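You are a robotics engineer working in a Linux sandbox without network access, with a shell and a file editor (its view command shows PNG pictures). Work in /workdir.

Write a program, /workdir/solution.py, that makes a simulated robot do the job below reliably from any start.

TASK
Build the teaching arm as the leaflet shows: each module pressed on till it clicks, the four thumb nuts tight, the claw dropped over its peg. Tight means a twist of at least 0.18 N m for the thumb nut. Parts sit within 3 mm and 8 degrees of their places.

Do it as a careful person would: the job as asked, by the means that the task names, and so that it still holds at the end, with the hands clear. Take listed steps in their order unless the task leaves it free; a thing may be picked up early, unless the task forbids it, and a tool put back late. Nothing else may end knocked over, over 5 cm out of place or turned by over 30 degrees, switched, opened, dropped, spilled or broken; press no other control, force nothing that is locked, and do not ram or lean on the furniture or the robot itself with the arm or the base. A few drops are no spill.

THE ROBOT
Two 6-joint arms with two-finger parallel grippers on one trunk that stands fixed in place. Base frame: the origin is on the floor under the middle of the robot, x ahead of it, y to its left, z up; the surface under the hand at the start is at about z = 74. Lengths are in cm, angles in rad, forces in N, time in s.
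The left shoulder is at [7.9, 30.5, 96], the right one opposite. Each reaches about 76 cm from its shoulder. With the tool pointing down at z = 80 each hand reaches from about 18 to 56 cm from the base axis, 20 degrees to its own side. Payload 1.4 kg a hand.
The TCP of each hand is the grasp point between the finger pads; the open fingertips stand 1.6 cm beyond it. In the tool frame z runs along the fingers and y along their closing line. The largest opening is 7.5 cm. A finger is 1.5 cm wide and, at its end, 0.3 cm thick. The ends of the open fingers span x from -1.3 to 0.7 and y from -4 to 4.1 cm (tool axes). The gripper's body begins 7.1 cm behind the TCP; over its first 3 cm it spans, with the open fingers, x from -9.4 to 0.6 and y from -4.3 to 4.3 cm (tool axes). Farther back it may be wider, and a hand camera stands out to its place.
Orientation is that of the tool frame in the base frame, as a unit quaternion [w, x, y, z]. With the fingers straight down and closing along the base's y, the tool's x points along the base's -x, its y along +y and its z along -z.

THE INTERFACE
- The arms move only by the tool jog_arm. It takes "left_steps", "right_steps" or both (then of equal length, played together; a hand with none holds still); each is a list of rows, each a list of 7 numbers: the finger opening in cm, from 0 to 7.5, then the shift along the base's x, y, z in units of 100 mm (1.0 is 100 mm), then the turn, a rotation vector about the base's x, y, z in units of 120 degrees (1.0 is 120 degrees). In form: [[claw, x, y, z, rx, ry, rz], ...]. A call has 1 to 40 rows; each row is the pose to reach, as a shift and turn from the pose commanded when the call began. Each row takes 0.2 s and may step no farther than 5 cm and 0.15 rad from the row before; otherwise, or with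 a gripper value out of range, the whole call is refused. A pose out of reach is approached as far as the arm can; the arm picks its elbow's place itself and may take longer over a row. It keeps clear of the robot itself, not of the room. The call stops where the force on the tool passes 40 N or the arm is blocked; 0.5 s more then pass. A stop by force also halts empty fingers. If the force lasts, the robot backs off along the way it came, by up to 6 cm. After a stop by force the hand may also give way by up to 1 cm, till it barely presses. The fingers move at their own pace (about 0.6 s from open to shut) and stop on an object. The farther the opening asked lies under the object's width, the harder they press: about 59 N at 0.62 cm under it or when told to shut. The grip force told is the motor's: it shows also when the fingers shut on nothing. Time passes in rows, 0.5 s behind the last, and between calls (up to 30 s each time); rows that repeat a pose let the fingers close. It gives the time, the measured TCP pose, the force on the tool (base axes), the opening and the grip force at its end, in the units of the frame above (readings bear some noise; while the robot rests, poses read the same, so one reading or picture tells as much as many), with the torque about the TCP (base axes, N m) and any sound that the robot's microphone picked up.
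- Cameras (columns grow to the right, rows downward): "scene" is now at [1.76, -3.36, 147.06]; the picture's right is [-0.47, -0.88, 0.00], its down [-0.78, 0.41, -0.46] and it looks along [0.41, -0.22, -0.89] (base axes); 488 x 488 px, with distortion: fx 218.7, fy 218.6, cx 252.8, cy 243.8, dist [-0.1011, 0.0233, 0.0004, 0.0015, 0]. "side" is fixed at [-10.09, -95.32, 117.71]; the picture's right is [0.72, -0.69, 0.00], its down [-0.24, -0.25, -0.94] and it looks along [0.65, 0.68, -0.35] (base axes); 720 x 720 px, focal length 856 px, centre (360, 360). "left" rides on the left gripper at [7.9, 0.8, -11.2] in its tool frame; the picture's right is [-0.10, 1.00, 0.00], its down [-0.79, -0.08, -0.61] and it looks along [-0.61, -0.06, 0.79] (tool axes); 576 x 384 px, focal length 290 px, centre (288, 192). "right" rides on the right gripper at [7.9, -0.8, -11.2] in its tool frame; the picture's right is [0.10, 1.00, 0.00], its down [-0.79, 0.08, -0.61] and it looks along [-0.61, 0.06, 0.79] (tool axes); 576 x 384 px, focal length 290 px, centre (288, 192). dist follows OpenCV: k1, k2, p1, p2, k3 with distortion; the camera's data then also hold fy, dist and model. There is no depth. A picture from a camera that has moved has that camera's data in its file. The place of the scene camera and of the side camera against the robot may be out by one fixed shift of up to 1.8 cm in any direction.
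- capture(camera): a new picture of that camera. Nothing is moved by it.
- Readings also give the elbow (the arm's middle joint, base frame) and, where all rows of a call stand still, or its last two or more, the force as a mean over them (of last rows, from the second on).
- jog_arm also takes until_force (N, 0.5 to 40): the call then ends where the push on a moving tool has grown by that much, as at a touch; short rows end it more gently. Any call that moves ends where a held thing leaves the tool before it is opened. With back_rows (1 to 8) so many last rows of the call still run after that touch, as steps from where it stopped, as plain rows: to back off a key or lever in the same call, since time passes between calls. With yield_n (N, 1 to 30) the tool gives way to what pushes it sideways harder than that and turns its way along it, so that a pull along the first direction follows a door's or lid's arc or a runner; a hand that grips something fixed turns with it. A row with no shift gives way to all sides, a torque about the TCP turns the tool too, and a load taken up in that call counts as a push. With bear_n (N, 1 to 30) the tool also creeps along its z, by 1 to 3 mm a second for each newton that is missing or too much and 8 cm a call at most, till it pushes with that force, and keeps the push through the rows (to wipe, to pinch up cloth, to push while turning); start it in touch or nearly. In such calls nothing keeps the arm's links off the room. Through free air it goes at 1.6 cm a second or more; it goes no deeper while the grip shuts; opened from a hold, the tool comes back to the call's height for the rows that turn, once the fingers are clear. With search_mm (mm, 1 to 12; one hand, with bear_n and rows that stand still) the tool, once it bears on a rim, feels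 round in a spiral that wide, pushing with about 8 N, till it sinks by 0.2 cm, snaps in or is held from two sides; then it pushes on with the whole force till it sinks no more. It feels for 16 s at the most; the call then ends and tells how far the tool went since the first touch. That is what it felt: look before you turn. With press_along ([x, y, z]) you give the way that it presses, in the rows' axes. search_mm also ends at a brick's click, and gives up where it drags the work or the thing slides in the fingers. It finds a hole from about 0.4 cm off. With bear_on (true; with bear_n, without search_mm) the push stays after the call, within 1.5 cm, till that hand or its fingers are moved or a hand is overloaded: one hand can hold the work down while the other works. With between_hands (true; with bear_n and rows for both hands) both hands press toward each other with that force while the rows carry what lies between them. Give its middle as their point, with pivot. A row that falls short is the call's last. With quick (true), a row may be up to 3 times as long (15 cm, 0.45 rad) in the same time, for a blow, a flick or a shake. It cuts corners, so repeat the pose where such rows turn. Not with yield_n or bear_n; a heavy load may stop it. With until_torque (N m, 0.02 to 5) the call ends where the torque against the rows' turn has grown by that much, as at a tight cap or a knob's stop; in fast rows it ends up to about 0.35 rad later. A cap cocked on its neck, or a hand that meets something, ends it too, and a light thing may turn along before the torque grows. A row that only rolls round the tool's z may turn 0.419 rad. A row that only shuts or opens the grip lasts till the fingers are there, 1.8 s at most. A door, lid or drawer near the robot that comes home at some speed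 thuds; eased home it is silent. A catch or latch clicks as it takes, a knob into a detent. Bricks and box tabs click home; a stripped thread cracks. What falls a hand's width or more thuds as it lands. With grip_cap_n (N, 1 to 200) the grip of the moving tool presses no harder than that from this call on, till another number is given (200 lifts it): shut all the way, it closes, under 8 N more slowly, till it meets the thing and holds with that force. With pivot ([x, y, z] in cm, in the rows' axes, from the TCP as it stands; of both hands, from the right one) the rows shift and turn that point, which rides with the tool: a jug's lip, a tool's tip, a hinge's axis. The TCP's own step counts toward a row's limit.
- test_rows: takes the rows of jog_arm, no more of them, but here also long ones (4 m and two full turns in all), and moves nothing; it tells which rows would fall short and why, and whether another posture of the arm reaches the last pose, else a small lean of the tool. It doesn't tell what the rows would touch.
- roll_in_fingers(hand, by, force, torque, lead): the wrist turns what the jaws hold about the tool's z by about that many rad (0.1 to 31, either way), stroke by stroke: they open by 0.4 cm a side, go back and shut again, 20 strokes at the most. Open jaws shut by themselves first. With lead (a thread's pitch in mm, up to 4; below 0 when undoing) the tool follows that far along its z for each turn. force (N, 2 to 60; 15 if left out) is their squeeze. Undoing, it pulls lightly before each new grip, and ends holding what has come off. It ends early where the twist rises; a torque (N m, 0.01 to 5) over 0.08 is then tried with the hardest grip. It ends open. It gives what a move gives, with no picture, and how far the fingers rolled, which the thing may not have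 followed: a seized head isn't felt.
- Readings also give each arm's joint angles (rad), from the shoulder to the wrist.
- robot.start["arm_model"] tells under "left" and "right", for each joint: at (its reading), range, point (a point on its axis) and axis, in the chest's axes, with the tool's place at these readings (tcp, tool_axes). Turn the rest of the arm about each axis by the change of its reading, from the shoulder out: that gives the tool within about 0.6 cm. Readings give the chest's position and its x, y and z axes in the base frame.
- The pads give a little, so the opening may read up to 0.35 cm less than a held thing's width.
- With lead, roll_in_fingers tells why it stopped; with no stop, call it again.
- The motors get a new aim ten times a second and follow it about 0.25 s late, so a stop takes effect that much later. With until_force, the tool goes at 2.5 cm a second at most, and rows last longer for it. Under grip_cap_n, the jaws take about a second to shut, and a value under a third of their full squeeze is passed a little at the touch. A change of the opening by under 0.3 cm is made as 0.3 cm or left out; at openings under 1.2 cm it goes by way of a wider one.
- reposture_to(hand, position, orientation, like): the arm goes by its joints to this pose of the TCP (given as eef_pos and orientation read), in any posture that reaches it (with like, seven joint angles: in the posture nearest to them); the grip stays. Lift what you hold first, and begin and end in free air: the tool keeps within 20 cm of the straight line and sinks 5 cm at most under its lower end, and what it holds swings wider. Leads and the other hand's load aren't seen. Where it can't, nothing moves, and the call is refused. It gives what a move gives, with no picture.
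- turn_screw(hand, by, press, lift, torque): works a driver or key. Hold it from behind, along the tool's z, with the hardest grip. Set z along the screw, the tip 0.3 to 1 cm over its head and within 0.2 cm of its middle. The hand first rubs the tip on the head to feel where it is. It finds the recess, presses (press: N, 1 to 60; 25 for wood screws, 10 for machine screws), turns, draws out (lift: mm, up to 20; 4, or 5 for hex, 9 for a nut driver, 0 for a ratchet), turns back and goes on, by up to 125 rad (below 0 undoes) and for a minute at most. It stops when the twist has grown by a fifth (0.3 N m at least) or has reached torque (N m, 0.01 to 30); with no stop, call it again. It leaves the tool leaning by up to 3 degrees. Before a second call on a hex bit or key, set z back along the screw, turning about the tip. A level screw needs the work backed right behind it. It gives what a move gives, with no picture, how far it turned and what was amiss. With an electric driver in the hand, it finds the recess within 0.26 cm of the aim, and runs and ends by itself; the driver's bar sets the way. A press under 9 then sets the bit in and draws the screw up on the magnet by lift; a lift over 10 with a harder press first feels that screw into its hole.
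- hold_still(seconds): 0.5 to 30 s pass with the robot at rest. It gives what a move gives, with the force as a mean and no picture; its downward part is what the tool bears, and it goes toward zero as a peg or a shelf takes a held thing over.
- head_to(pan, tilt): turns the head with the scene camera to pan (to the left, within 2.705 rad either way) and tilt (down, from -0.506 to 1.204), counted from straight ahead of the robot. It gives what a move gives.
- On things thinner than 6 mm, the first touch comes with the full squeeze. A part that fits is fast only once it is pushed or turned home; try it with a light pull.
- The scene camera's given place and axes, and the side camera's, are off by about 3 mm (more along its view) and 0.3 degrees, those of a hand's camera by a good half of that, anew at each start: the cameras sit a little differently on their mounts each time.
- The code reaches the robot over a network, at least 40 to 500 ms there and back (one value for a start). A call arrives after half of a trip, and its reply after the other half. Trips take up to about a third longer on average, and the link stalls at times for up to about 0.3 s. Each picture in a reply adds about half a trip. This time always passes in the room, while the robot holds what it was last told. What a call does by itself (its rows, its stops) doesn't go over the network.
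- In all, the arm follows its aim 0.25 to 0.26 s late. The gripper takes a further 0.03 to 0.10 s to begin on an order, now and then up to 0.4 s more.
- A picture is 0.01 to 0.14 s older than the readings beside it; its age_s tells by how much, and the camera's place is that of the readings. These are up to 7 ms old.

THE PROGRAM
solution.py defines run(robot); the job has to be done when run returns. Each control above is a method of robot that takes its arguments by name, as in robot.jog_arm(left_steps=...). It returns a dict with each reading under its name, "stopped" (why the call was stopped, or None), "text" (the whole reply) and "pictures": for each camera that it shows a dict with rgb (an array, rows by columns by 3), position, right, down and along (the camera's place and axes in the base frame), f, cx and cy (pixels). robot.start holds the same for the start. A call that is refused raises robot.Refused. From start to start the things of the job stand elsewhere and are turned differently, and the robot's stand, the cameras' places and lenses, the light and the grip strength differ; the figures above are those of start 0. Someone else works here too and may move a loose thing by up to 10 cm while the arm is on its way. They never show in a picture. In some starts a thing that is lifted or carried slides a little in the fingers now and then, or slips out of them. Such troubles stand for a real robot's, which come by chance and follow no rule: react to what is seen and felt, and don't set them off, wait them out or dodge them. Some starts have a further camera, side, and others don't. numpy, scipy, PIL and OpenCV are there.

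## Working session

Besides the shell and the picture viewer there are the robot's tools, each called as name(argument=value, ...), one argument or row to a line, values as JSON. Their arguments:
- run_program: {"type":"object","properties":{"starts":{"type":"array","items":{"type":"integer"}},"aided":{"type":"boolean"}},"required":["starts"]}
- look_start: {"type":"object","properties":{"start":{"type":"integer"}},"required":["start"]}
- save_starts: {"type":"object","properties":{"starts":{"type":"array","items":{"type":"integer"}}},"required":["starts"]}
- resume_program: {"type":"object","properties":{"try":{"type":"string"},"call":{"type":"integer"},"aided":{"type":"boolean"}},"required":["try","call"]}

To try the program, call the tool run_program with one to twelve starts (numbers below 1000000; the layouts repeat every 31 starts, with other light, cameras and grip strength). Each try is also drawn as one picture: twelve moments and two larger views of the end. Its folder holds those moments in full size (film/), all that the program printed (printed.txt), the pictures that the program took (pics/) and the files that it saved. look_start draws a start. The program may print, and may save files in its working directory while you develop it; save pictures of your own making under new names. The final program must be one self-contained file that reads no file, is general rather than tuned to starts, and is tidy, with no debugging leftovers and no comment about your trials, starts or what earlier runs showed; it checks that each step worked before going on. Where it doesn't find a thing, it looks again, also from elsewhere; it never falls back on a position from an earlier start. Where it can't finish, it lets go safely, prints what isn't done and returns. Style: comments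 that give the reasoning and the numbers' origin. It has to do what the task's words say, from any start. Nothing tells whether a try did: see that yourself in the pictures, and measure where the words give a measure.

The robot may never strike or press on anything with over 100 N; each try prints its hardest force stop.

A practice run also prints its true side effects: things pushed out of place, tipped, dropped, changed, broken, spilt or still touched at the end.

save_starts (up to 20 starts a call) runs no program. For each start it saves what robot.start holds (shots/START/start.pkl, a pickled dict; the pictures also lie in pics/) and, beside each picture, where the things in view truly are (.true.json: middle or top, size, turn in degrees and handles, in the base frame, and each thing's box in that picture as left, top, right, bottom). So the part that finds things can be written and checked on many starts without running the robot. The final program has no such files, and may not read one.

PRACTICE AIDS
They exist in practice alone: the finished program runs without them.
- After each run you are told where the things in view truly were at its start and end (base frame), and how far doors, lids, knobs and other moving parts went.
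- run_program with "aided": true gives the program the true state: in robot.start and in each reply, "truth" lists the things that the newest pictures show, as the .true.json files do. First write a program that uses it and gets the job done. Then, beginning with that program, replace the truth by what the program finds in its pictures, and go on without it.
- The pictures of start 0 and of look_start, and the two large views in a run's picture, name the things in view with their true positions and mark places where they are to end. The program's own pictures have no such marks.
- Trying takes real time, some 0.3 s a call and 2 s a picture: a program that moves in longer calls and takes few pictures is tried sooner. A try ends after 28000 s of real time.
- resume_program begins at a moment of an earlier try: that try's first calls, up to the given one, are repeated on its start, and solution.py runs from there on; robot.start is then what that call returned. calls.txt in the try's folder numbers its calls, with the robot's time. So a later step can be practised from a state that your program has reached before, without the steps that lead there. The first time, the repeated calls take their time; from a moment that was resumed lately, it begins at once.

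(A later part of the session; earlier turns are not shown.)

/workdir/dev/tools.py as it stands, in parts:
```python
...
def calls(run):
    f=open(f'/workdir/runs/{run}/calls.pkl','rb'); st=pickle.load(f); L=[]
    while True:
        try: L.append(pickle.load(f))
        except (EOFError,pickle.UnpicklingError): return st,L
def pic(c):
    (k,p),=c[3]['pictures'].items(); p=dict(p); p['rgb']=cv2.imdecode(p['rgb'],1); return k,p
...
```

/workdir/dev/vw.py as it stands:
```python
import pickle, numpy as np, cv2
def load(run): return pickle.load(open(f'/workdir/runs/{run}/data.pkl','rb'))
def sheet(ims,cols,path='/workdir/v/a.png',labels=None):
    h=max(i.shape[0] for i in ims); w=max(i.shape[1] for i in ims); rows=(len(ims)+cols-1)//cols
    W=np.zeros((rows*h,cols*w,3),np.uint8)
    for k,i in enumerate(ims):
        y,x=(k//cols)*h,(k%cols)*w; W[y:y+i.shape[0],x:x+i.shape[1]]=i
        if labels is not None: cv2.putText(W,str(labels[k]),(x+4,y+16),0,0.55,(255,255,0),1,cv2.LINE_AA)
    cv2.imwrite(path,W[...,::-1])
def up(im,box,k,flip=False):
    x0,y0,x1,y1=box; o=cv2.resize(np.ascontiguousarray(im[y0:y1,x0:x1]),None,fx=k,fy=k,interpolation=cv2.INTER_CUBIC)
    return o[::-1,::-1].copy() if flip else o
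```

run_program(
  starts=[336,337,338,339,340,341,342,343,344,345,346,347],
)

```text
start 336: the program ran to its end; ended at 1394 s after 729 calls; force stops 0; side effects: none; picture: runs/041_start336/film.png
truly, at the start (base frame, cm): arm base middle [52.0, -6.3, 77.2], turned -84.0 degrees; battery pack middle [39.9, -26.8, 74.9], turned -69.0 degrees; spacer middle [47.7, 34.3, 76.7], turned -94.0 degrees; spacer middle [47.3, 29.3, 76.7], turned -94.0 degrees; spacer middle [46.9, 24.3, 76.7], turned -94.0 degrees; spacer middle [46.5, 19.4, 76.7], turned -94.0 degrees; deck plate middle [58.2, 15.5, 75.7], turned -103.0 degrees; claw middle [72.5, -35.1, 75.1], turned -128.0 degrees; control board middle [46.0, -29.2, 75.2], turned -90.0 degrees; radio module middle [47.3, -39.8, 75.0], turned -91.0 degrees; base servo middle [48.3, 12.0, 76.6], turned -82.0 degrees; thumb nut middle [42.1, 34.7, 75.4], turned -94.0 degrees; thumb nut middle [41.7, 29.8, 75.4], turned -94.0 degrees; thumb nut middle [41.3, 24.8, 75.4], turned -94.0 degrees; thumb nut middle [40.9, 19.8, 75.4], turned -94.0 degrees; turret disc middle [53.0, -26.1, 75.1], turned -114.0 degrees
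truly, at the end (base frame, cm): arm base middle [52.0, -6.2, 77.2], turned -84.0 degrees; battery pack middle [49.0, -13.3, 76.3], turned -84.0 degrees; spacer middle [48.5, -6.9, 77.3], turned -129.0 degrees; spacer middle [47.6, 2.2, 77.3], turned -125.0 degrees; spacer middle [55.6, -6.1, 77.3], turned -130.0 degrees; spacer middle [54.7, 2.8, 77.3], turned -115.0 degrees; deck plate middle [51.6, -2.1, 79.5], turned -85.0 degrees; claw middle [52.4, -11.8, 94.7], turned -86.0 degrees; control board middle [55.7, -12.7, 76.6], turned -84.0 degrees; radio module middle [55.8, -14.1, 78.1], turned -85.0 degrees; base servo middle [51.6, -2.0, 78.1], turned -84.0 degrees; thumb nut middle [48.5, -6.8, 80.4], turned -134.0 degrees; thumb nut middle [47.6, 2.1, 80.4], turned -119.0 degrees; thumb nut middle [55.6, -6.1, 80.4], turned -124.0 degrees; thumb nut middle [54.8, 2.8, 80.4], turned -108.0 degrees; turret disc middle [51.6, -2.0, 81.0], turned -85.0 degrees
battery: it lies elsewhere than thought
The teaching arm is built.

start 337: the program ran to its end; ended at 1331 s after 695 calls; force stops 0; side effects: none; picture: runs/041_start337/film.png
truly, at the start (base frame, cm): arm base middle [50.9, 4.4, 77.2], turned -88.0 degrees; battery pack middle [43.9, -14.9, 74.9], turned -79.0 degrees; spacer middle [49.0, 43.7, 76.7], turned -94.0 degrees; spacer middle [48.7, 38.7, 76.7], turned -94.0 degrees; spacer middle [48.3, 33.7, 76.7], turned -94.0 degrees; spacer middle [48.0, 28.8, 76.7], turned -94.0 degrees; deck plate middle [58.0, 28.0, 75.7], turned -89.0 degrees; claw middle [65.8, -29.8, 75.1], turned -95.0 degrees; control board middle [33.2, -17.0, 75.2], turned -95.0 degrees; radio module middle [35.3, -25.3, 75.0], turned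 -109.0 degrees; base servo middle [36.7, 11.5, 76.6], turned -84.0 degrees; thumb nut middle [43.4, 44.1, 75.4], turned -94.0 degrees; thumb nut middle [43.1, 39.1, 75.4], turned -94.0 degrees; thumb nut middle [42.8, 34.1, 75.4], turned -94.0 degrees; thumb nut middle [42.4, 29.1, 75.4], turned -94.0 degrees; turret disc middle [56.4, -14.0, 75.1], turned -111.0 degrees
truly, at the end (base frame, cm): arm base middle [51.0, 4.5, 77.2], turned -88.0 degrees; battery pack middle [47.5, -2.4, 76.3], turned -88.0 degrees; spacer middle [47.5, 4.1, 77.3], turned -132.0 degrees; spacer middle [47.1, 13.1, 77.3], turned -133.0 degrees; spacer middle [54.7, 4.3, 77.3], turned -133.0 degrees; spacer middle [54.3, 13.3, 77.3], turned -103.0 degrees; deck plate middle [50.9, 8.7, 79.5], turned -88.0 degrees; claw middle [50.8, -1.1, 94.7], turned -90.0 degrees; control board middle [54.2, -2.2, 76.6], turned -88.0 degrees; radio module middle [54.3, -3.6, 78.1], turned -88.0 degrees; base servo middle [50.9, 8.7, 78.1], turned -88.0 degrees; thumb nut middle [47.4, 4.1, 80.4], turned -160.0 degrees; thumb nut middle [47.1, 13.1, 80.4], turned -126.0 degrees; thumb nut middle [54.6, 4.3, 80.4], turned 175.0 degrees; thumb nut middle [54.3, 13.3, 80.4], turned -109.0 degrees; turret disc middle [50.9, 8.7, 81.0], turned -89.0 degrees
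The teaching arm is built.

start 338: the program ran to its end; ended at 1609 s after 767 calls; force stops 0; side effects: none; picture: runs/041_start338/film.png
truly, at the start (base frame, cm): arm base middle [54.0, -5.4, 77.2], turned -74.0 degrees; battery pack middle [41.6, -25.9, 74.9], turned -64.0 degrees; spacer middle [49.4, 35.1, 76.7], turned -80.0 degrees; spacer middle [50.2, 30.2, 76.7], turned -80.0 degrees; spacer middle [51.1, 25.2, 76.7], turned -80.0 degrees; spacer middle [51.9, 20.3, 76.7], turned -80.0 degrees; deck plate middle [63.7, 18.0, 75.7], turned -75.0 degrees; claw middle [59.3, -38.4, 75.1], turned -91.0 degrees; control board middle [43.7, -37.8, 75.2], turned -96.0 degrees; radio module middle [44.2, -45.9, 75.0], turned -86.0 degrees; base servo middle [42.6, 12.3, 76.6], turned -78.0 degrees; thumb nut middle [43.9, 34.2, 75.4], turned -80.0 degrees; thumb nut middle [44.7, 29.2, 75.4], turned -80.0 degrees; thumb nut middle [45.6, 24.3, 75.4], turned -80.0 degrees; thumb nut middle [46.4, 19.4, 75.4], turned -80.0 degrees; turret disc middle [56.1, -22.8, 75.1], turned -90.0 degrees
truly, at the end (base frame, cm): arm base middle [54.0, -5.3, 77.2], turned -74.0 degrees; battery pack middle [52.2, -12.9, 76.3], turned -74.0 degrees; spacer middle [50.7, -6.6, 77.3], turned -134.0 degrees; spacer middle [48.1, 2.1, 77.3], turned -103.0 degrees; spacer middle [57.6, -4.7, 77.3], turned -104.0 degrees; spacer middle [55.1, 4.0, 77.3], turned -104.0 degrees; deck plate middle [52.8, -1.4, 79.5], turned -74.0 degrees; claw middle [55.6, -10.8, 94.7], turned -74.0 degrees; control board middle [58.7, -11.1, 76.6], turned -74.0 degrees; radio module middle [59.1, -12.4, 78.1], turned -75.0 degrees; base servo middle [52.9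, -1.3, 78.1], turned -74.0 degrees; thumb nut middle [50.6, -6.6, 80.4], turned -133.0 degrees; thumb nut middle [48.2, 2.1, 80.4], turned -110.0 degrees; thumb nut middle [57.5, -4.6, 80.4], turned -122.0 degrees; thumb nut middle [55.1, 4.0, 80.4], turned -90.0 degrees; turret disc middle [52.9, -1.3, 81.0], turned -73.0 degrees
disc: it lies elsewhere than thought
The teaching arm is built.

start 339: the program ran to its end; ended at 1186 s after 669 calls; force stops 0; side effects: none; picture: runs/041_start339/film.png
truly, at the start (base frame, cm): arm base middle [48.6, -5.5, 77.2], turned -91.0 degrees; battery pack middle [41.3, -21.8, 74.9], turned -94.0 degrees; spacer middle [47.1, 37.6, 76.7], turned -78.0 degrees; spacer middle [48.1, 32.7, 76.7], turned -78.0 degrees; spacer middle [49.1, 27.8, 76.7], turned -78.0 degrees; spacer middle [50.2, 22.9, 76.7], turned -78.0 degrees; deck plate middle [63.3, 13.4, 75.7], turned -99.0 degrees; claw middle [63.2, -36.3, 75.1], turned -127.0 degrees; control board middle [33.6, -22.2, 75.2], turned -83.0 degrees; radio module middle [36.3, -30.4, 75.0], turned -126.0 degrees; base servo middle [50.8, 12.2, 76.6], turned -102.0 degrees; thumb nut middle [41.6, 36.5, 75.4], turned -78.0 degrees; thumb nut middle [42.6, 31.6, 75.4], turned -78.0 degrees; thumb nut middle [43.7, 26.7, 75.4], turned -78.0 degrees; thumb nut middle [44.7, 21.8, 75.4], turned -78.0 degrees; turret disc middle [48.0, -24.9, 75.1], turned -74.0 degrees
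truly, at the end (base frame, cm): arm base middle [48.6, -5.4, 77.2], turned -91.0 degrees; battery pack middle [44.7, -12.2, 76.3], turned -91.0 degrees; spacer middle [45.0, -5.7, 77.3], turned -136.0 degrees; spacer middle [45.1, 3.4, 77.3], turned -106.0 degrees; spacer middle [52.2, -5.8, 77.3], turned -121.0 degrees; spacer middle [52.3, 3.2, 77.3], turned -106.0 degrees; deck plate middle [48.6, -1.2, 79.5], turned -91.0 degrees; claw middle [48.5, -11.1, 94.7], turned -91.0 degrees; control board middle [51.5, -12.3, 76.6], turned -91.0 degrees; radio module middle [51.4, -13.7, 78.1], turned -91.0 degrees; base servo middle [48.6, -1.2, 78.1], turned -91.0 degrees; thumb nut middle [45.0, -5.7, 80.4], turned -124.0 degrees; thumb nut middle [45.1, 3.3, 80.4], turned -111.0 degrees; thumb nut middle [52.2, -5.8, 80.4], turned -110.0 degrees; thumb nut middle [52.3, 3.2, 80.4], turned -81.0 degrees; turret disc middle [48.6, -1.2, 81.0], turned -90.0 degrees
The teaching arm is built.

start 340: the program ran to its end; ended at 1825 s after 841 calls; force stops 0; side effects: none; picture: runs/041_start340/film.png
truly, at the start (base frame, cm): arm base middle [54.8, -0.1, 77.2], turned -102.0 degrees; battery pack middle [38.9, -8.7, 74.9], turned -56.0 degrees; spacer middle [41.6, 41.5, 76.7], turned -55.0 degrees; spacer middle [44.5, 37.5, 76.7], turned -55.0 degrees; spacer middle [47.4, 33.4, 76.7], turned -55.0 degrees; spacer middle [50.3, 29.3, 76.7], turned -55.0 degrees; deck plate middle [60.9, 21.6, 75.7], turned -86.0 degrees; claw middle [70.7, -26.5, 75.1], turned -94.0 degrees; control board middle [40.4, -33.1, 75.2], turned -84.0 degrees; radio module middle [47.0, -40.3, 75.0], turned -75.0 degrees; base servo middle [36.6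, 10.2, 76.6], turned -90.0 degrees; thumb nut middle [37.0, 38.3, 75.4], turned -55.0 degrees; thumb nut middle [39.9, 34.2, 75.4], turned -55.0 degrees; thumb nut middle [42.8, 30.1, 75.4], turned -55.0 degrees; thumb nut middle [45.7, 26.1, 75.4], turned -55.0 degrees; turret disc middle [51.5, -19.2, 75.1], turned -98.0 degrees
truly, at the end (base frame, cm): arm base middle [54.8, -0.1, 77.2], turned -103.0 degrees; battery pack middle [49.7, -5.8, 76.3], turned -103.0 degrees; spacer middle [51.2, 0.5, 77.3], turned -101.0 degrees; spacer middle [53.2, 9.2, 77.3], turned -88.0 degrees; spacer middle [58.3, -1.2, 77.3], turned -88.0 degrees; spacer middle [60.3, 7.7, 77.3], turned -96.0 degrees; deck plate middle [55.8, 4.0, 79.5], turned -103.0 degrees; claw middle [70.7, -26.5, 75.1], turned -94.0 degrees; control board middle [56.3, -7.4, 76.6], turned -103.0 degrees; radio module middle [56.0, -8.7, 78.1], turned -103.0 degrees; base servo middle [55.8, 4.0, 78.1], turned -103.0 degrees; thumb nut middle [51.3, 0.4, 80.4], turned -109.0 degrees; thumb nut middle [53.2, 9.2, 80.4], turned -79.0 degrees; thumb nut middle [58.3, -1.2, 80.4], turned -79.0 degrees; thumb nut middle [60.3, 7.6, 80.4], turned -63.0 degrees; turret disc middle [55.8, 4.0, 81.0], turned -102.0 degrees
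elbow: it does not go home
elbow: the elbow is not where it was
elbow: it lies toppled over
elbow: it lies toppled over
elbow: it lies toppled over
Not done: elbow, forearm, head, claw

start 341: the program ran to its end; ended at 1324 s after 671 calls; force stops 0; side effects: none; picture: runs/041_start341/film.png
truly, at the start (base frame, cm): arm base middle [47.9, -25.8, 77.2], turned -97.0 degrees; battery pack middle [45.4, -44.8, 74.9], turned -81.0 degrees; spacer middle [45.3, 14.5, 76.7], turned -83.0 degrees; spacer middle [45.9, 9.6, 76.7], turned -83.0 degrees; spacer middle [46.6, 4.6, 76.7], turned -83.0 degrees; spacer middle [47.2, -0.4, 76.7], turned -83.0 degrees; deck plate middle [61.6, -2.4, 75.7], turned -96.0 degrees; claw middle [61.9, -56.5, 75.1], turned -112.0 degrees; control board middle [39.5, -56.0, 75.2], turned -87.0 degrees; radio module middle [49.6, -68.2, 75.0], turned -79.0 degrees; base servo middle [36.7, -22.4, 76.6], turned -101.0 degrees; thumb nut middle [39.8, 13.8, 75.4], turned -83.0 degrees; thumb nut middle [40.4, 8.9, 75.4], turned -83.0 degrees; thumb nut middle [41.0, 3.9, 75.4], turned -83.0 degrees; thumb nut middle [41.6, -1.0, 75.4], turned -83.0 degrees; turret disc middle [60.8, -33.8, 75.1], turned -111.0 degrees
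truly, at the end (base frame, cm): arm base middle [47.9, -25.7, 77.2], turned -97.0 degrees; battery pack middle [43.3, -32.0, 76.3], turned -97.0 degrees; spacer middle [44.3, -25.6, 77.3], turned -129.0 degrees; spacer middle [45.3, -16.6, 77.3], turned -112.0 degrees; spacer middle [51.4, -26.4, 77.3], turned -112.0 degrees; spacer middle [52.4, -17.5, 77.3], turned -97.0 degrees; deck plate middle [48.3, -21.5, 79.5], turned -97.0 degrees; claw middle [47.2, -31.3, 94.7], turned -97.0 degrees; control board middle [50.0, -32.8, 76.6], turned -97.0 degrees; radio module middle [49.9, -34.2, 78.1], turned -97.0 degrees; base servo middle [48.4, -21.5, 78.1], turned -96.0 degrees; thumb nut middle [44.3, -25.6, 80.4], turned -120.0 degrees; thumb nut middle [45.3, -16.6, 80.4], turned -119.0 degrees; thumb nut middle [51.4, -26.4, 80.4], turned -120.0 degrees; thumb nut middle [52.5, -17.5, 80.4], turned -107.0 degrees; turret disc middle [48.4, -21.5, 81.0], turned -97.0 degrees
board: it lies elsewhere than thought
The teaching arm is built.

start 342: the program ran to its end; ended at 1356 s after 757 calls; force stops 0; side effects: none; picture: runs/041_start342/film.png
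truly, at the start (base frame, cm): arm base middle [51.8, -12.6, 77.2], turned -80.0 degrees; battery pack middle [44.2, -31.9, 74.9], turned -84.0 degrees; spacer middle [51.6, 29.0, 76.7], turned -95.0 degrees; spacer middle [51.1, 24.1, 76.7], turned -95.0 degrees; spacer middle [50.6, 19.1, 76.7], turned -95.0 degrees; spacer middle [50.2, 14.1, 76.7], turned -95.0 degrees; deck plate middle [72.3, 11.4, 75.7], turned -119.0 degrees; claw middle [68.5, -45.8, 75.1], turned -79.0 degrees; control board middle [49.6, -32.8, 75.2], turned -87.0 degrees; radio module middle [41.3, -46.8, 75.0], turned -68.0 degrees; base servo middle [60.5, 8.6, 76.6], turned -76.0 degrees; thumb nut middle [46.0, 29.6, 75.4], turned -95.0 degrees; thumb nut middle [45.5, 24.6, 75.4], turned -95.0 degrees; thumb nut middle [45.1, 19.6, 75.4], turned -95.0 degrees; thumb nut middle [44.6, 14.6, 75.4], turned -95.0 degrees; turret disc middle [60.6, -29.0, 75.1], turned -90.0 degrees
truly, at the end (base frame, cm): arm base middle [51.8, -12.4, 77.2], turned -80.0 degrees; battery pack middle [49.2, -19.8, 76.3], turned -80.0 degrees; spacer middle [48.3, -13.4, 77.3], turned -140.0 degrees; spacer middle [46.7, -4.5, 77.3], turned -125.0 degrees; spacer middle [55.3, -12.1, 77.3], turned -125.0 degrees; spacer middle [53.8, -3.3, 77.3], turned -110.0 degrees; deck plate middle [51.1, -8.4, 79.5], turned -80.0 degrees; claw middle [52.7, -18.1, 94.7], turned -81.0 degrees; control board middle [55.9, -18.6, 76.6], turned -80.0 degrees; radio module middle [56.1, -20.0, 78.1], turned -80.0 degrees; base servo middle [51.0, -8.3, 78.1], turned -80.0 degrees; thumb nut middle [48.3, -13.4, 80.4], turned -137.0 degrees; thumb nut middle [46.7, -4.5, 80.4], turned -133.0 degrees; thumb nut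 middle [55.3, -12.1, 80.4], turned -129.0 degrees; thumb nut middle [53.8, -3.3, 80.4], turned -163.0 degrees; turret disc middle [51.0, -8.3, 81.0], turned -79.0 degrees
The teaching arm is built.

start 343: the program ran to its end; ended at 1635 s after 927 calls; force stops 0; side effects: none; picture: runs/041_start343/film.png
truly, at the start (base frame, cm): arm base middle [55.3, 5.3, 77.2], turned -88.0 degrees; battery pack middle [33.3, -3.4, 74.9], turned -52.0 degrees; spacer middle [51.8, 45.6, 76.7], turned -110.0 degrees; spacer middle [50.1, 40.9, 76.7], turned -110.0 degrees; spacer middle [48.3, 36.2, 76.7], turned -110.0 degrees; spacer middle [46.6, 31.5, 76.7], turned -110.0 degrees; deck plate middle [62.0, 24.9, 75.7], turned -87.0 degrees; claw middle [65.5, -30.7, 75.1], turned -85.0 degrees; control board middle [38.0, -11.6, 75.2], turned -61.0 degrees; radio module middle [42.4, -29.7, 75.0], turned -126.0 degrees; base servo middle [38.9, 12.8, 76.6], turned -90.0 degrees; thumb nut middle [46.5, 47.5, 75.4], turned -110.0 degrees; thumb nut middle [44.8, 42.8, 75.4], turned -110.0 degrees; thumb nut middle [43.1, 38.2, 75.4], turned -110.0 degrees; thumb nut middle [41.3, 33.5, 75.4], turned -110.0 degrees; turret disc middle [42.4, -2.2, 75.1], turned -103.0 degrees
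truly, at the end (base frame, cm): arm base middle [55.1, 5.6, 77.2], turned -87.0 degrees; battery pack middle [51.7, -1.4, 76.3], turned -87.0 degrees; spacer middle [51.5, 5.1, 77.3], turned -148.0 degrees; spacer middle [50.9, 14.0, 77.3], turned -143.0 degrees; spacer middle [58.7, 5.5, 77.3], turned -146.0 degrees; spacer middle [58.1, 14.5, 77.3], turned -117.0 degrees; deck plate middle [54.9, 9.8, 79.5], turned -87.0 degrees; claw middle [55.2, -0.1, 94.7], turned -88.0 degrees; control board middle [58.5, -1.0, 76.6], turned -87.0 degrees; radio module middle [58.6, -2.4, 78.1], turned -87.0 degrees; base servo middle [54.8, 9.8, 78.1], turned -87.0 degrees; thumb nut middle [51.5, 5.1, 80.4], turned -170.0 degrees; thumb nut middle [51.0, 14.1, 80.4], turned -151.0 degrees; thumb nut middle [58.7, 5.5, 80.4], turned 178.0 degrees; thumb nut middle [58.1, 14.5, 80.4], turned -167.0 degrees; turret disc middle [54.8, 9.8, 81.0], turned -86.0 degrees
shoulder: stopped in row 9 (left hand): the held thing left the tool; the commanded pose is now the measured one
The teaching arm is built.

start 344: the program ran to its end; ended at 1362 s after 801 calls; force stops 0; side effects: none; picture: runs/041_start344/film.png
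truly, at the start (base frame, cm): arm base middle [51.2, -6.2, 77.2], turned -93.0 degrees; battery pack middle [40.7, -25.5, 74.9], turned -50.0 degrees; spacer middle [50.9, 37.5, 76.7], turned -84.0 degrees; spacer middle [51.4, 32.5, 76.7], turned -84.0 degrees; spacer middle [51.9, 27.6, 76.7], turned -84.0 degrees; spacer middle [52.4, 22.6, 76.7], turned -84.0 degrees; deck plate middle [61.2, 15.5, 75.7], turned -91.0 degrees; claw middle [70.0, -38.2, 75.1], turned -61.0 degrees; control board middle [36.3, -35.5, 75.2], turned -70.0 degrees; radio module middle [42.8, -38.2, 75.0], turned -94.0 degrees; base servo middle [48.3, 10.0, 76.6], turned -112.0 degrees; thumb nut middle [45.3, 37.0, 75.4], turned -84.0 degrees; thumb nut middle [45.8, 32.0, 75.4], turned -84.0 degrees; thumb nut middle [46.3, 27.0, 75.4], turned -84.0 degrees; thumb nut middle [46.8, 22.0, 75.4], turned -84.0 degrees; turret disc middle [54.2, -26.1, 75.1], turned -77.0 degrees
truly, at the end (base frame, cm): arm base middle [51.2, -6.0, 77.2], turned -92.0 degrees; battery pack middle [47.1, -12.6, 76.3], turned -93.0 degrees; spacer middle [47.6, -6.2, 77.3], turned -137.0 degrees; spacer middle [47.9, 2.9, 77.3], turned -122.0 degrees; spacer middle [54.8, -6.4, 77.3], turned -109.0 degrees; spacer middle [55.1, 2.5, 77.3], turned -107.0 degrees; deck plate middle [51.4, -1.9, 79.5], turned -93.0 degrees; claw middle [50.9, -11.6, 94.7], turned -94.0 degrees; control board middle [53.9, -12.9, 76.6], turned -93.0 degrees; radio module middle [53.8, -14.3, 78.2], turned -93.0 degrees; base servo middle [51.4, -1.8, 78.1], turned -93.0 degrees; thumb nut middle [47.6, -6.2, 80.4], turned -131.0 degrees; thumb nut middle [48.0, 2.8, 80.4], turned -112.0 degrees; thumb nut middle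 [54.8, -6.5, 80.4], turned -114.0 degrees; thumb nut middle [55.2, 2.5, 80.4], turned -101.0 degrees; turret disc middle [51.4, -1.8, 81.0], turned -93.0 degrees
disc: it lies elsewhere than thought
The teaching arm is built.

start 345: the program ran to its end; ended at 1533 s after 816 calls; force stops 0; side effects: none; picture: runs/041_start345/film.png
truly, at the start (base frame, cm): arm base middle [54.5, -4.2, 77.2], turned -87.0 degrees; battery pack middle [44.0, -23.5, 74.9], turned -69.0 degrees; spacer middle [43.6, 35.4, 76.7], turned -90.0 degrees; spacer middle [43.5, 30.4, 76.7], turned -90.0 degrees; spacer middle [43.5, 25.4, 76.7], turned -90.0 degrees; spacer middle [43.5, 20.4, 76.7], turned -90.0 degrees; deck plate middle [60.6, 16.5, 75.7], turned -85.0 degrees; claw middle [72.5, -33.8, 75.1], turned -72.0 degrees; control board middle [44.1, -31.9, 75.2], turned -72.0 degrees; radio module middle [41.3, -46.9, 75.0], turned -53.0 degrees; base servo middle [43.4, 10.8, 76.6], turned -95.0 degrees; thumb nut middle [38.0, 35.4, 75.4], turned -90.0 degrees; thumb nut middle [37.9, 30.4, 75.4], turned -90.0 degrees; thumb nut middle [37.9, 25.4, 75.4], turned -90.0 degrees; thumb nut middle [37.9, 20.4, 75.4], turned -90.0 degrees; turret disc middle [56.0, -20.6, 75.1], turned -70.0 degrees
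truly, at the end (base frame, cm): arm base middle [54.5, -4.2, 77.2], turned -88.0 degrees; battery pack middle [50.9, -11.1, 76.3], turned -88.0 degrees; spacer middle [50.9, -4.6, 77.3], turned -132.0 degrees; spacer middle [50.5, 4.3, 77.3], turned -117.0 degrees; spacer middle [58.1, -4.4, 77.3], turned -102.0 degrees; spacer middle [57.7, 4.7, 77.3], turned -103.0 degrees; deck plate middle [54.2, 0.0, 79.5], turned -88.0 degrees; claw middle [54.7, -9.8, 94.7], turned -87.0 degrees; control board middle [57.7, -10.8, 76.6], turned -88.0 degrees; radio module middle [57.8, -12.2, 78.1], turned -88.0 degrees; base servo middle [54.3, 0.0, 78.1], turned -88.0 degrees; thumb nut middle [50.9, -4.6, 80.4], turned -126.0 degrees; thumb nut middle [50.5, 4.4, 80.4], turned -126.0 degrees; thumb nut middle [58.1, -4.3, 80.4], turned -128.0 degrees; thumb nut middle [57.7, 4.7, 80.4], turned -95.0 degrees; turret disc middle [54.3, 0.0, 81.0], turned -87.0 degrees
shoulder: stopped in row 4 (right hand): the held thing left the tool; the commanded pose is now the measured one
claw: it lies elsewhere than thought
The teaching arm is built.

start 346: the program ran to its end; ended at 1688 s after 809 calls; force stops 0; side effects: none; picture: runs/041_start346/film.png
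truly, at the start (base frame, cm): arm base middle [54.3, -6.5, 77.2], turned -89.0 degrees; battery pack middle [37.7, -21.3, 74.9], turned -112.0 degrees; spacer middle [50.7, 35.0, 76.7], turned -116.0 degrees; spacer middle [48.6, 30.5, 76.7], turned -116.0 degrees; spacer middle [46.4, 25.9, 76.7], turned -116.0 degrees; spacer middle [44.2, 21.4, 76.7], turned -116.0 degrees; deck plate middle [61.1, 13.4, 75.7], turned -93.0 degrees; claw middle [60.6, -37.6, 75.1], turned -90.0 degrees; control board middle [44.3, -25.8, 75.2], turned -77.0 degrees; radio module middle [34.0, -39.0, 75.0], turned -122.0 degrees; base servo middle [39.7, 12.0, 76.6], turned -47.0 degrees; thumb nut middle [45.7, 37.4, 75.4], turned -116.0 degrees; thumb nut middle [43.5, 32.9, 75.4], turned -116.0 degrees; thumb nut middle [41.3, 28.4, 75.4], turned -116.0 degrees; thumb nut middle [39.2, 23.9, 75.4], turned -116.0 degrees; turret disc middle [54.7, -25.3, 75.1], turned -95.0 degrees
truly, at the end (base frame, cm): arm base middle [54.3, -6.5, 77.2], turned -90.0 degrees; battery pack middle [50.6, -13.3, 76.3], turned -90.0 degrees; spacer middle [50.8, -6.8, 77.3], turned -164.0 degrees; spacer middle [50.7, 2.2, 77.3], turned -149.0 degrees; spacer middle [57.9, -6.8, 77.3], turned -135.0 degrees; spacer middle [57.9, 2.2, 77.3], turned -135.0 degrees; deck plate middle [54.3, -2.3, 79.5], turned -90.0 degrees; claw middle [54.0, -12.2, 94.7], turned -92.0 degrees; control board middle [57.4, -13.3, 76.6], turned -90.0 degrees; radio module middle [57.4, -14.7, 78.1], turned -90.0 degrees; base servo middle [54.3, -2.3, 78.1], turned -90.0 degrees; thumb nut middle [50.8, -6.8, 80.4], turned -158.0 degrees; thumb nut middle [50.7, 2.2, 80.4], turned -158.0 degrees; thumb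 nut middle [58.0, -6.8, 80.4], turned 174.0 degrees; thumb nut middle [57.9, 2.2, 80.4], turned -126.0 degrees; turret disc middle [54.3, -2.3, 81.0], turned -89.0 degrees
nut 2: stopped in row 1 (right hand): the held thing left the tool; the commanded pose is now the measured one
head: it lies elsewhere than thought
The teaching arm is built.

start 347: the program ran to its end; ended at 1483 s after 811 calls; force stops 0; side effects: none; picture: runs/041_start347/film.png
truly, at the start (base frame, cm): arm base middle [52.9, -0.3, 77.2], turned -100.0 degrees; battery pack middle [48.8, -18.6, 74.9], turned -88.0 degrees; spacer middle [48.5, 41.6, 76.7], turned -79.0 degrees; spacer middle [49.5, 36.7, 76.7], turned -79.0 degrees; spacer middle [50.5, 31.8, 76.7], turned -79.0 degrees; spacer middle [51.4, 26.9, 76.7], turned -79.0 degrees; deck plate middle [68.4, 21.8, 75.7], turned -62.0 degrees; claw middle [64.9, -38.3, 75.1], turned -82.0 degrees; control board middle [46.5, -31.7, 75.2], turned -77.0 degrees; radio module middle [53.3, -34.4, 75.0], turned -121.0 degrees; base servo middle [42.1, 16.7, 76.6], turned -82.0 degrees; thumb nut middle [43.0, 40.5, 75.4], turned -79.0 degrees; thumb nut middle [44.0, 35.6, 75.4], turned -79.0 degrees; thumb nut middle [45.0, 30.7, 75.4], turned -79.0 degrees; thumb nut middle [46.0, 25.8, 75.4], turned -79.0 degrees; turret disc middle [56.0, -19.5, 75.1], turned -92.0 degrees
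truly, at the end (base frame, cm): arm base middle [53.0, -0.3, 77.2], turned -100.0 degrees; battery pack middle [48.1, -6.3, 76.3], turned -100.0 degrees; spacer middle [49.4, 0.1, 77.3], turned -130.0 degrees; spacer middle [51.0, 9.0, 77.3], turned -116.0 degrees; spacer middle [56.5, -1.2, 77.3], turned -100.0 degrees; spacer middle [58.1, 7.7, 77.3], turned -100.0 degrees; deck plate middle [53.8, 3.8, 79.5], turned -100.0 degrees; claw middle [51.7, -5.8, 94.7], turned -103.0 degrees; control board middle [54.8, -7.5, 76.6], turned -100.0 degrees; radio module middle [54.5, -8.9, 78.1], turned -100.0 degrees; base servo middle [53.7, 3.9, 78.1], turned -100.0 degrees; thumb nut middle [49.4, 0.1, 80.4], turned -125.0 degrees; thumb nut middle [51.0, 8.9, 80.4], turned -119.0 degrees; thumb nut middle [56.5, -1.2, 80.4], turned -115.0 degrees; thumb nut middle [58.1, 7.7, 80.4], turned -93.0 degrees; turret disc middle [53.7, 3.9, 81.0], turned -101.0 degrees
disc: it lies elsewhere than thought
The teaching arm is built.
```

```bash
cd /workdir; n=$(grep -n "===== elbow" runs/041_start340/log.txt | head -1 | cut -d: -f1); tail -n +$n runs/041_start340/log.txt | cut -c1-210 | sed 's/look base.*\(upper:[0-9.]*\)/look .. \1/' | head -120; ls runs/041_start340/*.pkl | tail -8
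```

```text
[702 1389s] ===== elbow left 90 35 cost 0.5 5.6 4.6
[705 1400s] look elbow:0.84 head:0.72
[705 1400s]   approach (2.58 0.10 -4.01|-0.1 0.4 -2.1) moved (-0.00 -0.00 -0.00|-0.0 0.0 0.0)
[707 1402s] look elbow:0.82 head:0.67
[707 1402s]   approach (1.16 0.21 -1.94|0.6 0.3 -0.1) moved (-0.01 0.00 -0.00|-0.0 0.0 0.0)
[708 1406s]   gripped 3.12 51.2 [-0.4 -0.2  3.2] (0.12 -0.05 0.17|-0.1 -0.2 -0.0)
[710 1408s] look elbow:0.76 head:0.74
[710 1408s]   lifted (0.08 0.02 0.03|-0.0 0.1 0.1) 0.76 3.12
[712 1414s] look .. upper:0.78 claw:0.80 shoulder:0.77 elbow:0.68 nut 1:0.65 nut 2:0.65
[712 1414s]   see enter F (-0.35 -0.49 2.58|-0.6 0.6 1.5) F [ 0.8 -0.7 -0.9] aim [0. 0.] ray [ 0.02  0.9  -0.43]
[714 1416s] look .. upper:0.76 claw:0.80 shoulder:0.77 elbow:0.68 nut 1:0.68 nut 2:0.65
[714 1416s]   see enter F (0.07 0.09 1.74|0.3 -0.7 0.6) F [ 3.2 -2.3  1.5] aim [0. 0.] ray [ 0.04  0.91 -0.41]
[716 1419s] look .. upper:0.79 claw:0.80 shoulder:0.77 elbow:0.55 nut 1:0.65 nut 2:0.66
[716 1419s] look .. upper:0.79 claw:0.80 shoulder:0.77 elbow:0.58 nut 1:0.65 nut 2:0.66
[716 1419s]    slide 0 0 (0.15 -0.00 -0.10|0.2 1.2 -0.4) 0.58 71 least 0.59
[716 1419s] look .. upper:0.79 claw:0.80 shoulder:0.77 elbow:0.58 nut 1:0.65 nut 2:0.66
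[716 1419s]    slide 0 12 (0.21 -0.00 -0.17|0.2 1.9 -0.5) 0.58 70 least 0.59
[716 1419s] look .. upper:0.79 claw:0.80 shoulder:0.77 elbow:0.56 nut 1:0.65 nut 2:0.66
[716 1419s]    slide 0 -12 (0.04 -0.01 0.02|0.0 0.2 -0.1) 0.56 72 least 0.59
[716 1419s] look .. upper:0.79 claw:0.80 shoulder:0.77 elbow:0.56 nut 1:0.64 nut 2:0.66
[716 1419s]    slide 0.7 0 (0.13 -0.01 0.06|0.1 3.3 -0.6) 0.56 71 least 0.59
[716 1419s] look .. upper:0.79 claw:0.80 shoulder:0.77 elbow:0.70 nut 1:0.65 nut 2:0.66
[716 1419s]    slide 0.7 12 (0.55 0.00 -0.02|-0.1 16.7 0.2) 0.7 53 least 0.59
[716 1419s]   see enter T (0.01 -0.50 0.05|-16.5 0.3 -0.2) F [ 4.  -2.1  1.4] aim [0. 0.] ray [ 0.05  0.89 -0.45]
[718 1425s] look radio:0.71 forearm:0.70 upper:0.79 claw:0.82 shoulder:0.77 elbow:0.72 nut 1:0.81 nut 2:0.79
[718 1425s]   see enter T (-0.01 -0.46 -0.09|-3.4 0.4 -0.5) F [ 7.3 -4.4 -0.4] aim [0. 0.] ray [ 0.06  0.98 -0.21]
[720 1428s] look radio:0.57 forearm:0.69 upper:0.77 claw:0.81 shoulder:0.76 elbow:0.66 nut 1:0.70 nut 2:0.71
[720 1428s]   see enter F (-0.02 -0.66 0.05|-2.8 0.6 -0.5) F [10.5 -4.6 -4.9] aim [0. 0.] ray [ 0.05  0.98 -0.19]
[722 1430s] look upper:0.74 claw:0.81 elbow:0.65
[722 1430s]   see enter F (0.13 0.58 3.03|2.5 -0.6 0.2) F [ 1.6  0.3 -1.9] aim [0. 0.] ray [ 0.05  0.99 -0.11]
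[724 1432s] look forearm:0.80 upper:0.69 claw:0.81 elbow:0.69
[724 1432s]   see enter F (-0.02 0.12 2.17|1.3 -0.4 0.2) F [-3.3  1.5 -0.4] aim [0. 0.] ray [ 0.04  0.99 -0.13]
[726 1436s] look forearm:0.70 upper:0.74 claw:0.82 shoulder:0.72 elbow:0.65 nut 2:0.75
[726 1436s]   see enter T (0.02 0.01 0.62|0.8 0.1 -0.0) F [-0.8  1.3  3.6] aim [0. 0.] ray [ 0.05  0.99 -0.15]
[727 1438s]   push 22 [-7.1  3.3 22.7] 0 (-0.34 0.28 -1.02|1.0 1.0 0.3)
[728 1440s]   push 30.0 [-7.5  3.9 33.4] 0 (-0.39 0.28 -1.28|1.2 1.2 0.2)
[730 1441s] look forearm:0.71 upper:0.74 claw:0.82 shoulder:0.70 elbow:0.66 nut 2:0.74
[730 1441s]   see push T (0.02 0.09 0.62|1.3 0.1 0.5) F [-6.9  3.   9.1] aim [0.01 0.01] ray [ 0.04  0.99 -0.15]
[732 1448s]   push 22 [-8.5  3.  24.2] 0 (-0.28 0.15 -0.91|0.8 0.6 0.1)
[733 1450s]   push 28.8 [-11.7   4.   31.4] 0 (-0.30 0.21 -1.14|0.8 0.8 -0.0)
[735 1451s] look forearm:0.73 upper:0.72 claw:0.81 shoulder:0.68 elbow:0.68 nut 2:0.75
[735 1451s]   see push T (0.04 0.19 0.62|1.4 0.1 0.2) F [-11.    6.2  10.4] aim [0. 0.] ray [ 0.04  0.99 -0.15]
[737 1458s]   push 22 [-5.5  1.8 25.3] 0 (-0.27 0.15 -0.86|0.6 0.6 -0.2)
[738 1459s]   push 27.7 [-9.5  4.8 30.1] 0 (-0.31 0.15 -1.09|0.7 0.8 -0.1)
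[740 1461s] look forearm:0.72 upper:0.74 claw:0.81 shoulder:0.69 elbow:0.67 nut 2:0.75
[740 1461s]   see push T (0.06 0.22 0.65|1.6 -0.0 0.1) F [-6.4  2.1 12.7] aim [0. 0.] ray [ 0.04  0.99 -0.16]
[742 1468s]   push 22 [-8.3  3.3 24.9] 0 (-0.20 0.09 -0.84|0.6 0.4 -0.2)
[743 1469s]   push 28.1 [-7.9  2.4 32.2] 0 (-0.21 0.12 -1.09|0.7 0.4 -0.0)
[745 1470s] look forearm:0.71 upper:0.71 claw:0.81 shoulder:0.72 elbow:0.67 nut 2:0.76
[745 1470s]   see push T (0.07 0.28 0.66|1.9 -0.0 0.0) F [-10.1   3.8  10.5] aim [0. 0.] ray [ 0.04  0.99 -0.16]
[747 1478s]    HEARD thud None
[748 1478s] look forearm:0.72 upper:0.78 claw:0.81 shoulder:0.59 elbow:0.39 nut 2:0.69
[748 1478s]   released (0.00 0.00 0.44|-0.0 -0.0 0.0) 0.39 clicks 0
[748 1478s] SETBACK elbow it does not go home | fit:2797 set_on:2768 run:2286 push:2252
[748 1478s] ===== elbow left 90 35 cost 0.9 5.6 4.6
[750 1481s] look .. upper:0.76 claw:0.81 shoulder:0.56 elbow:0.48 nut 1:0.68 nut 2:0.68
[750 1481s] look .. upper:0.74 claw:0.81 shoulder:0.55 elbow:0.28 nut 1:0.68 nut 2:0.68
[750 1481s]    relock elbow 0.28 [54.02  1.25 91.25] 0 -111
[750 1481s] SETBACK elbow the elbow is not where it was | fit:2797 set_on:2763 pick:2593 confirm:1265
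[750 1481s] SEEK elbow [55.15  4.17 90.78]
[752 1485s] look .. upper:0.77 claw:0.80 nut 2:0.77
[752 1485s] look .. upper:0.75 claw:0.79 elbow:0.21 nut 2:0.73
[752 1485s]    relock elbow 0.21 [55.13  1.76 91.14] 0 -105
[754 1491s] look .. upper:0.72 claw:0.80 shoulder:0.72 servo:0.67 head:0.74 nut 1:0.69 nut 2:0.72 nut 3:0.82 nut 4:0.81
[754 1491s] look .. upper:0.72 claw:0.80 shoulder:0.70 servo:0.67 elbow:0.52 head:0.74 nut 1:0.70 nut 2:0.72 nut 3:0.82 nut 4
[754 1491s]    relock elbow 0.52 [59.13  2.91 91.43] 0 -99
[754 1491s] look .. upper:0.72 claw:0.80 shoulder:0.70 servo:0.67 elbow:0.22 head:0.74 nut 1:0.69 nut 2:0.71 nut 3:0.82 nut 4
[754 1491s]    trial elbow 4 [55.8  -3.15 76.97] -17 lean 0 support 0.22 edges -7.0 colours 330
[754 1491s] look .. upper:0.72 claw:0.80 shoulder:0.70 servo:0.67 elbow:0.15 head:0.74 nut 1:0.69 nut 2:0.71 nut 3:0.82 nut 4
[754 1491s]    trial elbow 3 [52.61 -2.12 76.98] -19 lean 0 support 0.15 edges -8.1 colours 340
[754 1491s] look .. upper:0.72 claw:0.80 shoulder:0.70 servo:0.67 elbow:0.22 head:0.74 nut 1:0.69 nut 2:0.71 nut 3:0.82 nut 4
[754 1491s]    trial elbow 5 [54.04 -2.64 78.94] -16 lean 0 support 0.22 edges -5.9 colours 327
[754 1491s] look .. upper:0.72 claw:0.80 shoulder:0.70 servo:0.67 elbow:0.13 head:0.74 nut 1:0.69 nut 2:0.71 nut 3:0.82 nut 4
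[754 1491s]    trial elbow 0 [54.49 -2.65 75.43] -18 lean 0 support 0.13 edges -10.4 colours 314
[756 1499s] look .. upper:0.67 claw:0.80 shoulder:0.80 nut 1:0.61 nut 3:0.76 nut 4:0.79
[756 1499s] look .. upper:0.68 shoulder:0.79 elbow:0.19 nut 1:0.62 nut 3:0.76 nut 4:0.80
[756 1499s]    relock elbow 0.19 [55.97  0.42 91.31] 0 -104
[756 1499s] look .. upper:0.68 claw:0.81 shoulder:0.80 elbow:0.18 nut 1:0.61 nut 3:0.76 nut 4:0.80
[756 1499s]    trial elbow 5 [54.61  9.85 78.94] -38 lean 0 support 0.18 edges -2.3 colours 99
[756 1499s] look .. upper:0.68 claw:0.81 shoulder:0.79 elbow:0.31 nut 1:0.61 nut 3:0.76 nut 4:0.80
[756 1499s]    trial elbow 4 [56.05  8.76 76.98] -35 lean 0 support 0.31 edges -2.6 colours 90
[756 1499s] look .. upper:0.68 claw:0.81 shoulder:0.79 elbow:0.25 nut 1:0.61 nut 3:0.76 nut 4:0.80
[756 1499s]    trial elbow 3 [52.79 10.74 76.98] -34 lean 0 support 0.25 edges -5.8 colours 66
[756 1499s] look .. upper:0.68 claw:0.81 shoulder:0.79 elbow:0.27 nut 1:0.61 nut 3:0.76 nut 4:0.80
[756 1499s]    trial elbow 3 [55.14 10.57 76.98] -122 lean 0 support 0.27 edges -3.3 colours 57
[758 1505s] look .. upper:0.74 claw:0.82 shoulder:0.76 nut 1:0.59 nut 2:0.66 nut 3:0.82 nut 4:0.80
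[758 1505s] look .. upper:0.74 claw:0.81 shoulder:0.77 nut 1:0.58 nut 2:0.66 nut 3:0.82 nut 4:0.80
[758 1505s]    relock elbow 0.0 [55.56  8.12 90.51] 0 -106
[758 1505s] look .. upper:0.74 claw:0.82 shoulder:0.76 elbow:0.23 nut 1:0.58 nut 2:0.65 nut 3:0.82 nut 4:0.80
[758 1505s]    trial elbow 4 [48.16  3.61 81.37] -106 lean 0 support 0.23 edges -10.8 colours 547
[758 1505s] look .. upper:0.74 claw:0.82 shoulder:0.76 elbow:0.22 nut 1:0.58 nut 2:0.65 nut 3:0.82 nut 4:0.81
[758 1505s]    trial elbow 4 [49.38  4.1  81.38] -21 lean 0 support 0.22 edges -9.9 colours 515
[758 1505s] look .. upper:0.74 claw:0.82 shoulder:0.76 elbow:0.25 nut 1:0.58 nut 2:0.65 nut 3:0.82 nut 4:0.80
[758 1505s]    trial elbow 3 [49.12  6.39 81.37] -109 lean 0 support 0.25 edges -9.6 colours 482
[758 1505s] look .. upper:0.74 claw:0.82 shoulder:0.77 elbow:0.21 nut 1:0.57 nut 2:0.66 nut 3:0.82 nut 4:0.80
[758 1505s]    trial elbow 1 [50.26  7.11 80.99] -78 lean 0 support 0.21 edges -15.5 colours 482
[760 1511s] look base:0.80 tray:0.79 deck:0.74 board:0.77 battery:0.79 radio:0.72 forearm:0.83 nut 1:0.58 nut 3:0.83 nut 4:0.79
[760 1511s] look base:0.80 tray:0.79 deck:0.74 board:0.77 battery:0.79 radio:0.71 nut 1:0.58 nut 3:0.83 nut 4:0.80
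[760 1511s]    relock elbow 0.0 [55.14  3.97 90.84] 0 -101
[760 1511s] look base:0.80 tray:0.80 deck:0.75 board:0.77 battery:0.80 radio:0.72 elbow:0.41 nut 1:0.58 nut 3:0.83
[760 1511s]    trial elbow 5 [52.1  -1.68 78.94] 10 lean 0 support 0.41 edges -0.7 colours 148
[760 1511s] look base:0.80 tray:0.80 deck:0.75 board:0.77 battery:0.80 radio:0.72 elbow:0.35 nut 1:0.58 nut 3:0.83 nut 4:0.81
[760 1511s]    trial elbow 0 [52.41 -1.93 75.43] -172 lean 0 support 0.35 edges -2.0 colours 142
[760 1511s] look base:0.80 tray:0.80 deck:0.75 board:0.77 battery:0.79 radio:0.72 elbow:0.36 nut 1:0.58 nut 3:0.83 nut 4:0.82
[760 1511s]    trial elbow 4 [50.85 -1.87 76.98] -174 lean 0 support 0.36 edges -1.9 colours 139
[760 1511s] look base:0.80 tray:0.80 deck:0.74 board:0.77 battery:0.80 radio:0.71 elbow:0.40 nut 1:0.58 nut 3:0.83 nut 4:0.82
[760 1511s]    trial elbow 3 [53.59 -1.68 76.97] -168 lean 0 support 0.40 edges -1.2 colours 136
[762 1517s] look .. upper:0.77 claw:0.82 shoulder:0.77 head:0.77 nut 3:0.65 nut 4:0.78
[762 1517s] look .. upper:0.76 claw:0.82 shoulder:0.77 head:0.76 nut 3:0.65 nut 4:0.79
[762 1517s]    relock elbow 0.0 [54.29  3.21 90.87] 0 -118
[762 1517s] look .. upper:0.76 claw:0.82 shoulder:0.75 elbow:0.19 head:0.77 nut 3:0.65 nut 4:0.79
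[762 1517s]    trial elbow 2 [47.28  5.12 80.99] -37 lean 0 support 0.19 edges -11.0 colours 513
[762 1517s] look .. upper:0.76 claw:0.82 shoulder:0.73 elbow:0.22 head:0.77 nut 3:0.65 nut 4:0.79
[762 1517s]    trial elbow 1 [48.89  7.53 80.99] -40 lean 0 support 0.22 edges -9.0 colours 504
[762 1517s] look .. upper:0.76 claw:0.82 shoulder:0.73 elbow:0.16 head:0.77 nut 3:0.65 nut 4:0.79
[762 1517s]    trial elbow 3 [52.19  2.84 76.97] 173 lean 0 support 0.16 edges -11.8 colours 447
[762 1517s] look .. upper:0.76 claw:0.82 shoulder:0.77 elbow:0.18 head:0.77 nut 3:0.65 nut 4:0.79
[762 1517s]    trial elbow 1 [49.54  5.5  80.99] -130 lean 0 support 0.18 edges -10.5 colours 441
[764 1524s] look .. upper:0.74 claw:0.76 shoulder:0.76 servo:0.78 nut 1:0.64 nut 2:0.69 nut 3:0.83 nut 4:0.82
[764 1524s] look .. upper:0.75 claw:0.78 shoulder:0.77 servo:0.78 elbow:0.21 nut 1:0.63 nut 2:0.68 nut 3:0.83 nut 4:0.82
runs/041_start340/j666_shor.pkl
runs/041_start340/j682_uppr.pkl
runs/041_start340/j702_elbw.pkl
runs/041_start340/j73_rado.pkl
runs/041_start340/x809_elbow.pkl
runs/041_start340/x818_elbow.pkl
runs/041_start340/x830_elbow.pkl
runs/041_start340/x840_elbow.pkl
```

View /workdir/runs/041_start340/film.png

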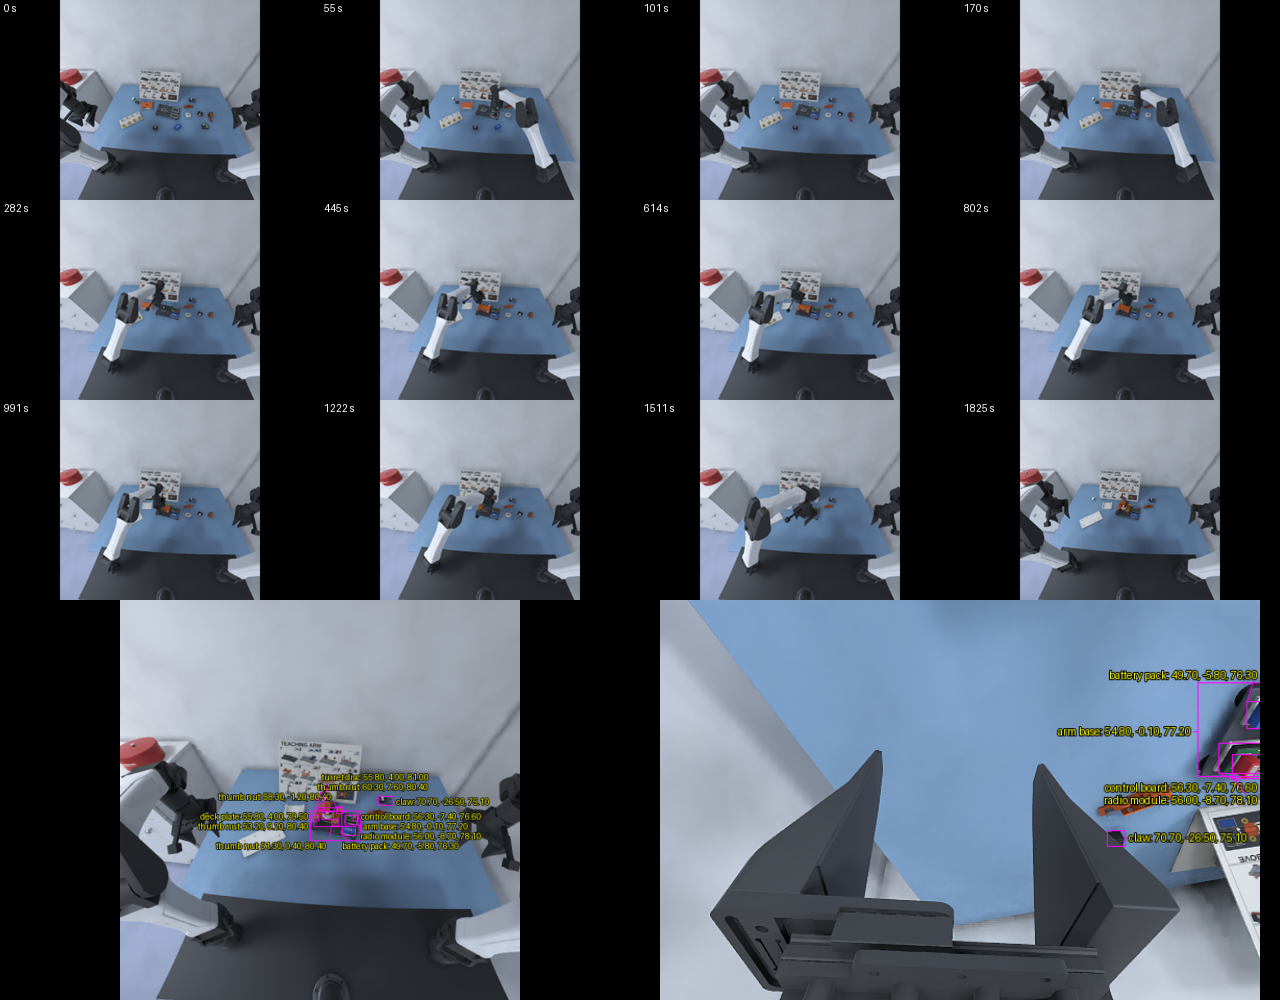

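```bash
cd /workdir/dev; cat ovs.py | head -30; ls ../runs/041_start340/pics | grep -n "left.png" | tail -60 | head -3; python - <<'EOF'
from tools import *
import cv2, numpy as np
st,L=calls('041_start340')
ims=[]
for n in (710,712,714,716,726,748):
    k,p=pic(L[n-1]); im=p['rgb'][::-1,::-1]
    im=cv2.resize(im[40:260,170:430],None,fx=2,fy=2,interpolation=cv2.INTER_CUBIC); im=np.ascontiguousarray(im); cv2.putText(im,str(n),(5,20),0,.7,(255,255,0),2); ims.append(im)
cv2.imwrite('/workdir/v/a.png',np.vstack([np.hstack(ims[:3]),np.hstack(ims[3:])])[...,::-1])
EOF
```

```text
import sys,cv2,numpy as np
from vw import sheet
# usage: ovs.py cols w h scale run:call ...   crop about the TCP in the (flipped, 2x) overlays
cols,w,h,k=int(sys.argv[1]),int(sys.argv[2]),int(sys.argv[3]),float(sys.argv[4]); ims=[];lab=[]; run=None
for a in sys.argv[5:]:
    if ':' in a: run,a=a.split(':')
    im=cv2.imread(f'/workdir/runs/{run}/ov/{a}.jpg')[...,::-1]; cy=min(430,768-h//2) if h<768 else 384
    ims.append(cv2.resize(im[max(0,cy-h//2):cy+h//2,576-w//2:576+w//2],None,fx=k,fy=k,interpolation=cv2.INTER_AREA)); lab.append(run[-7:]+':'+a)
sheet(ims,cols,labels=lab)
472:666_left.png
474:671_left.png
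476:674_left.png
```

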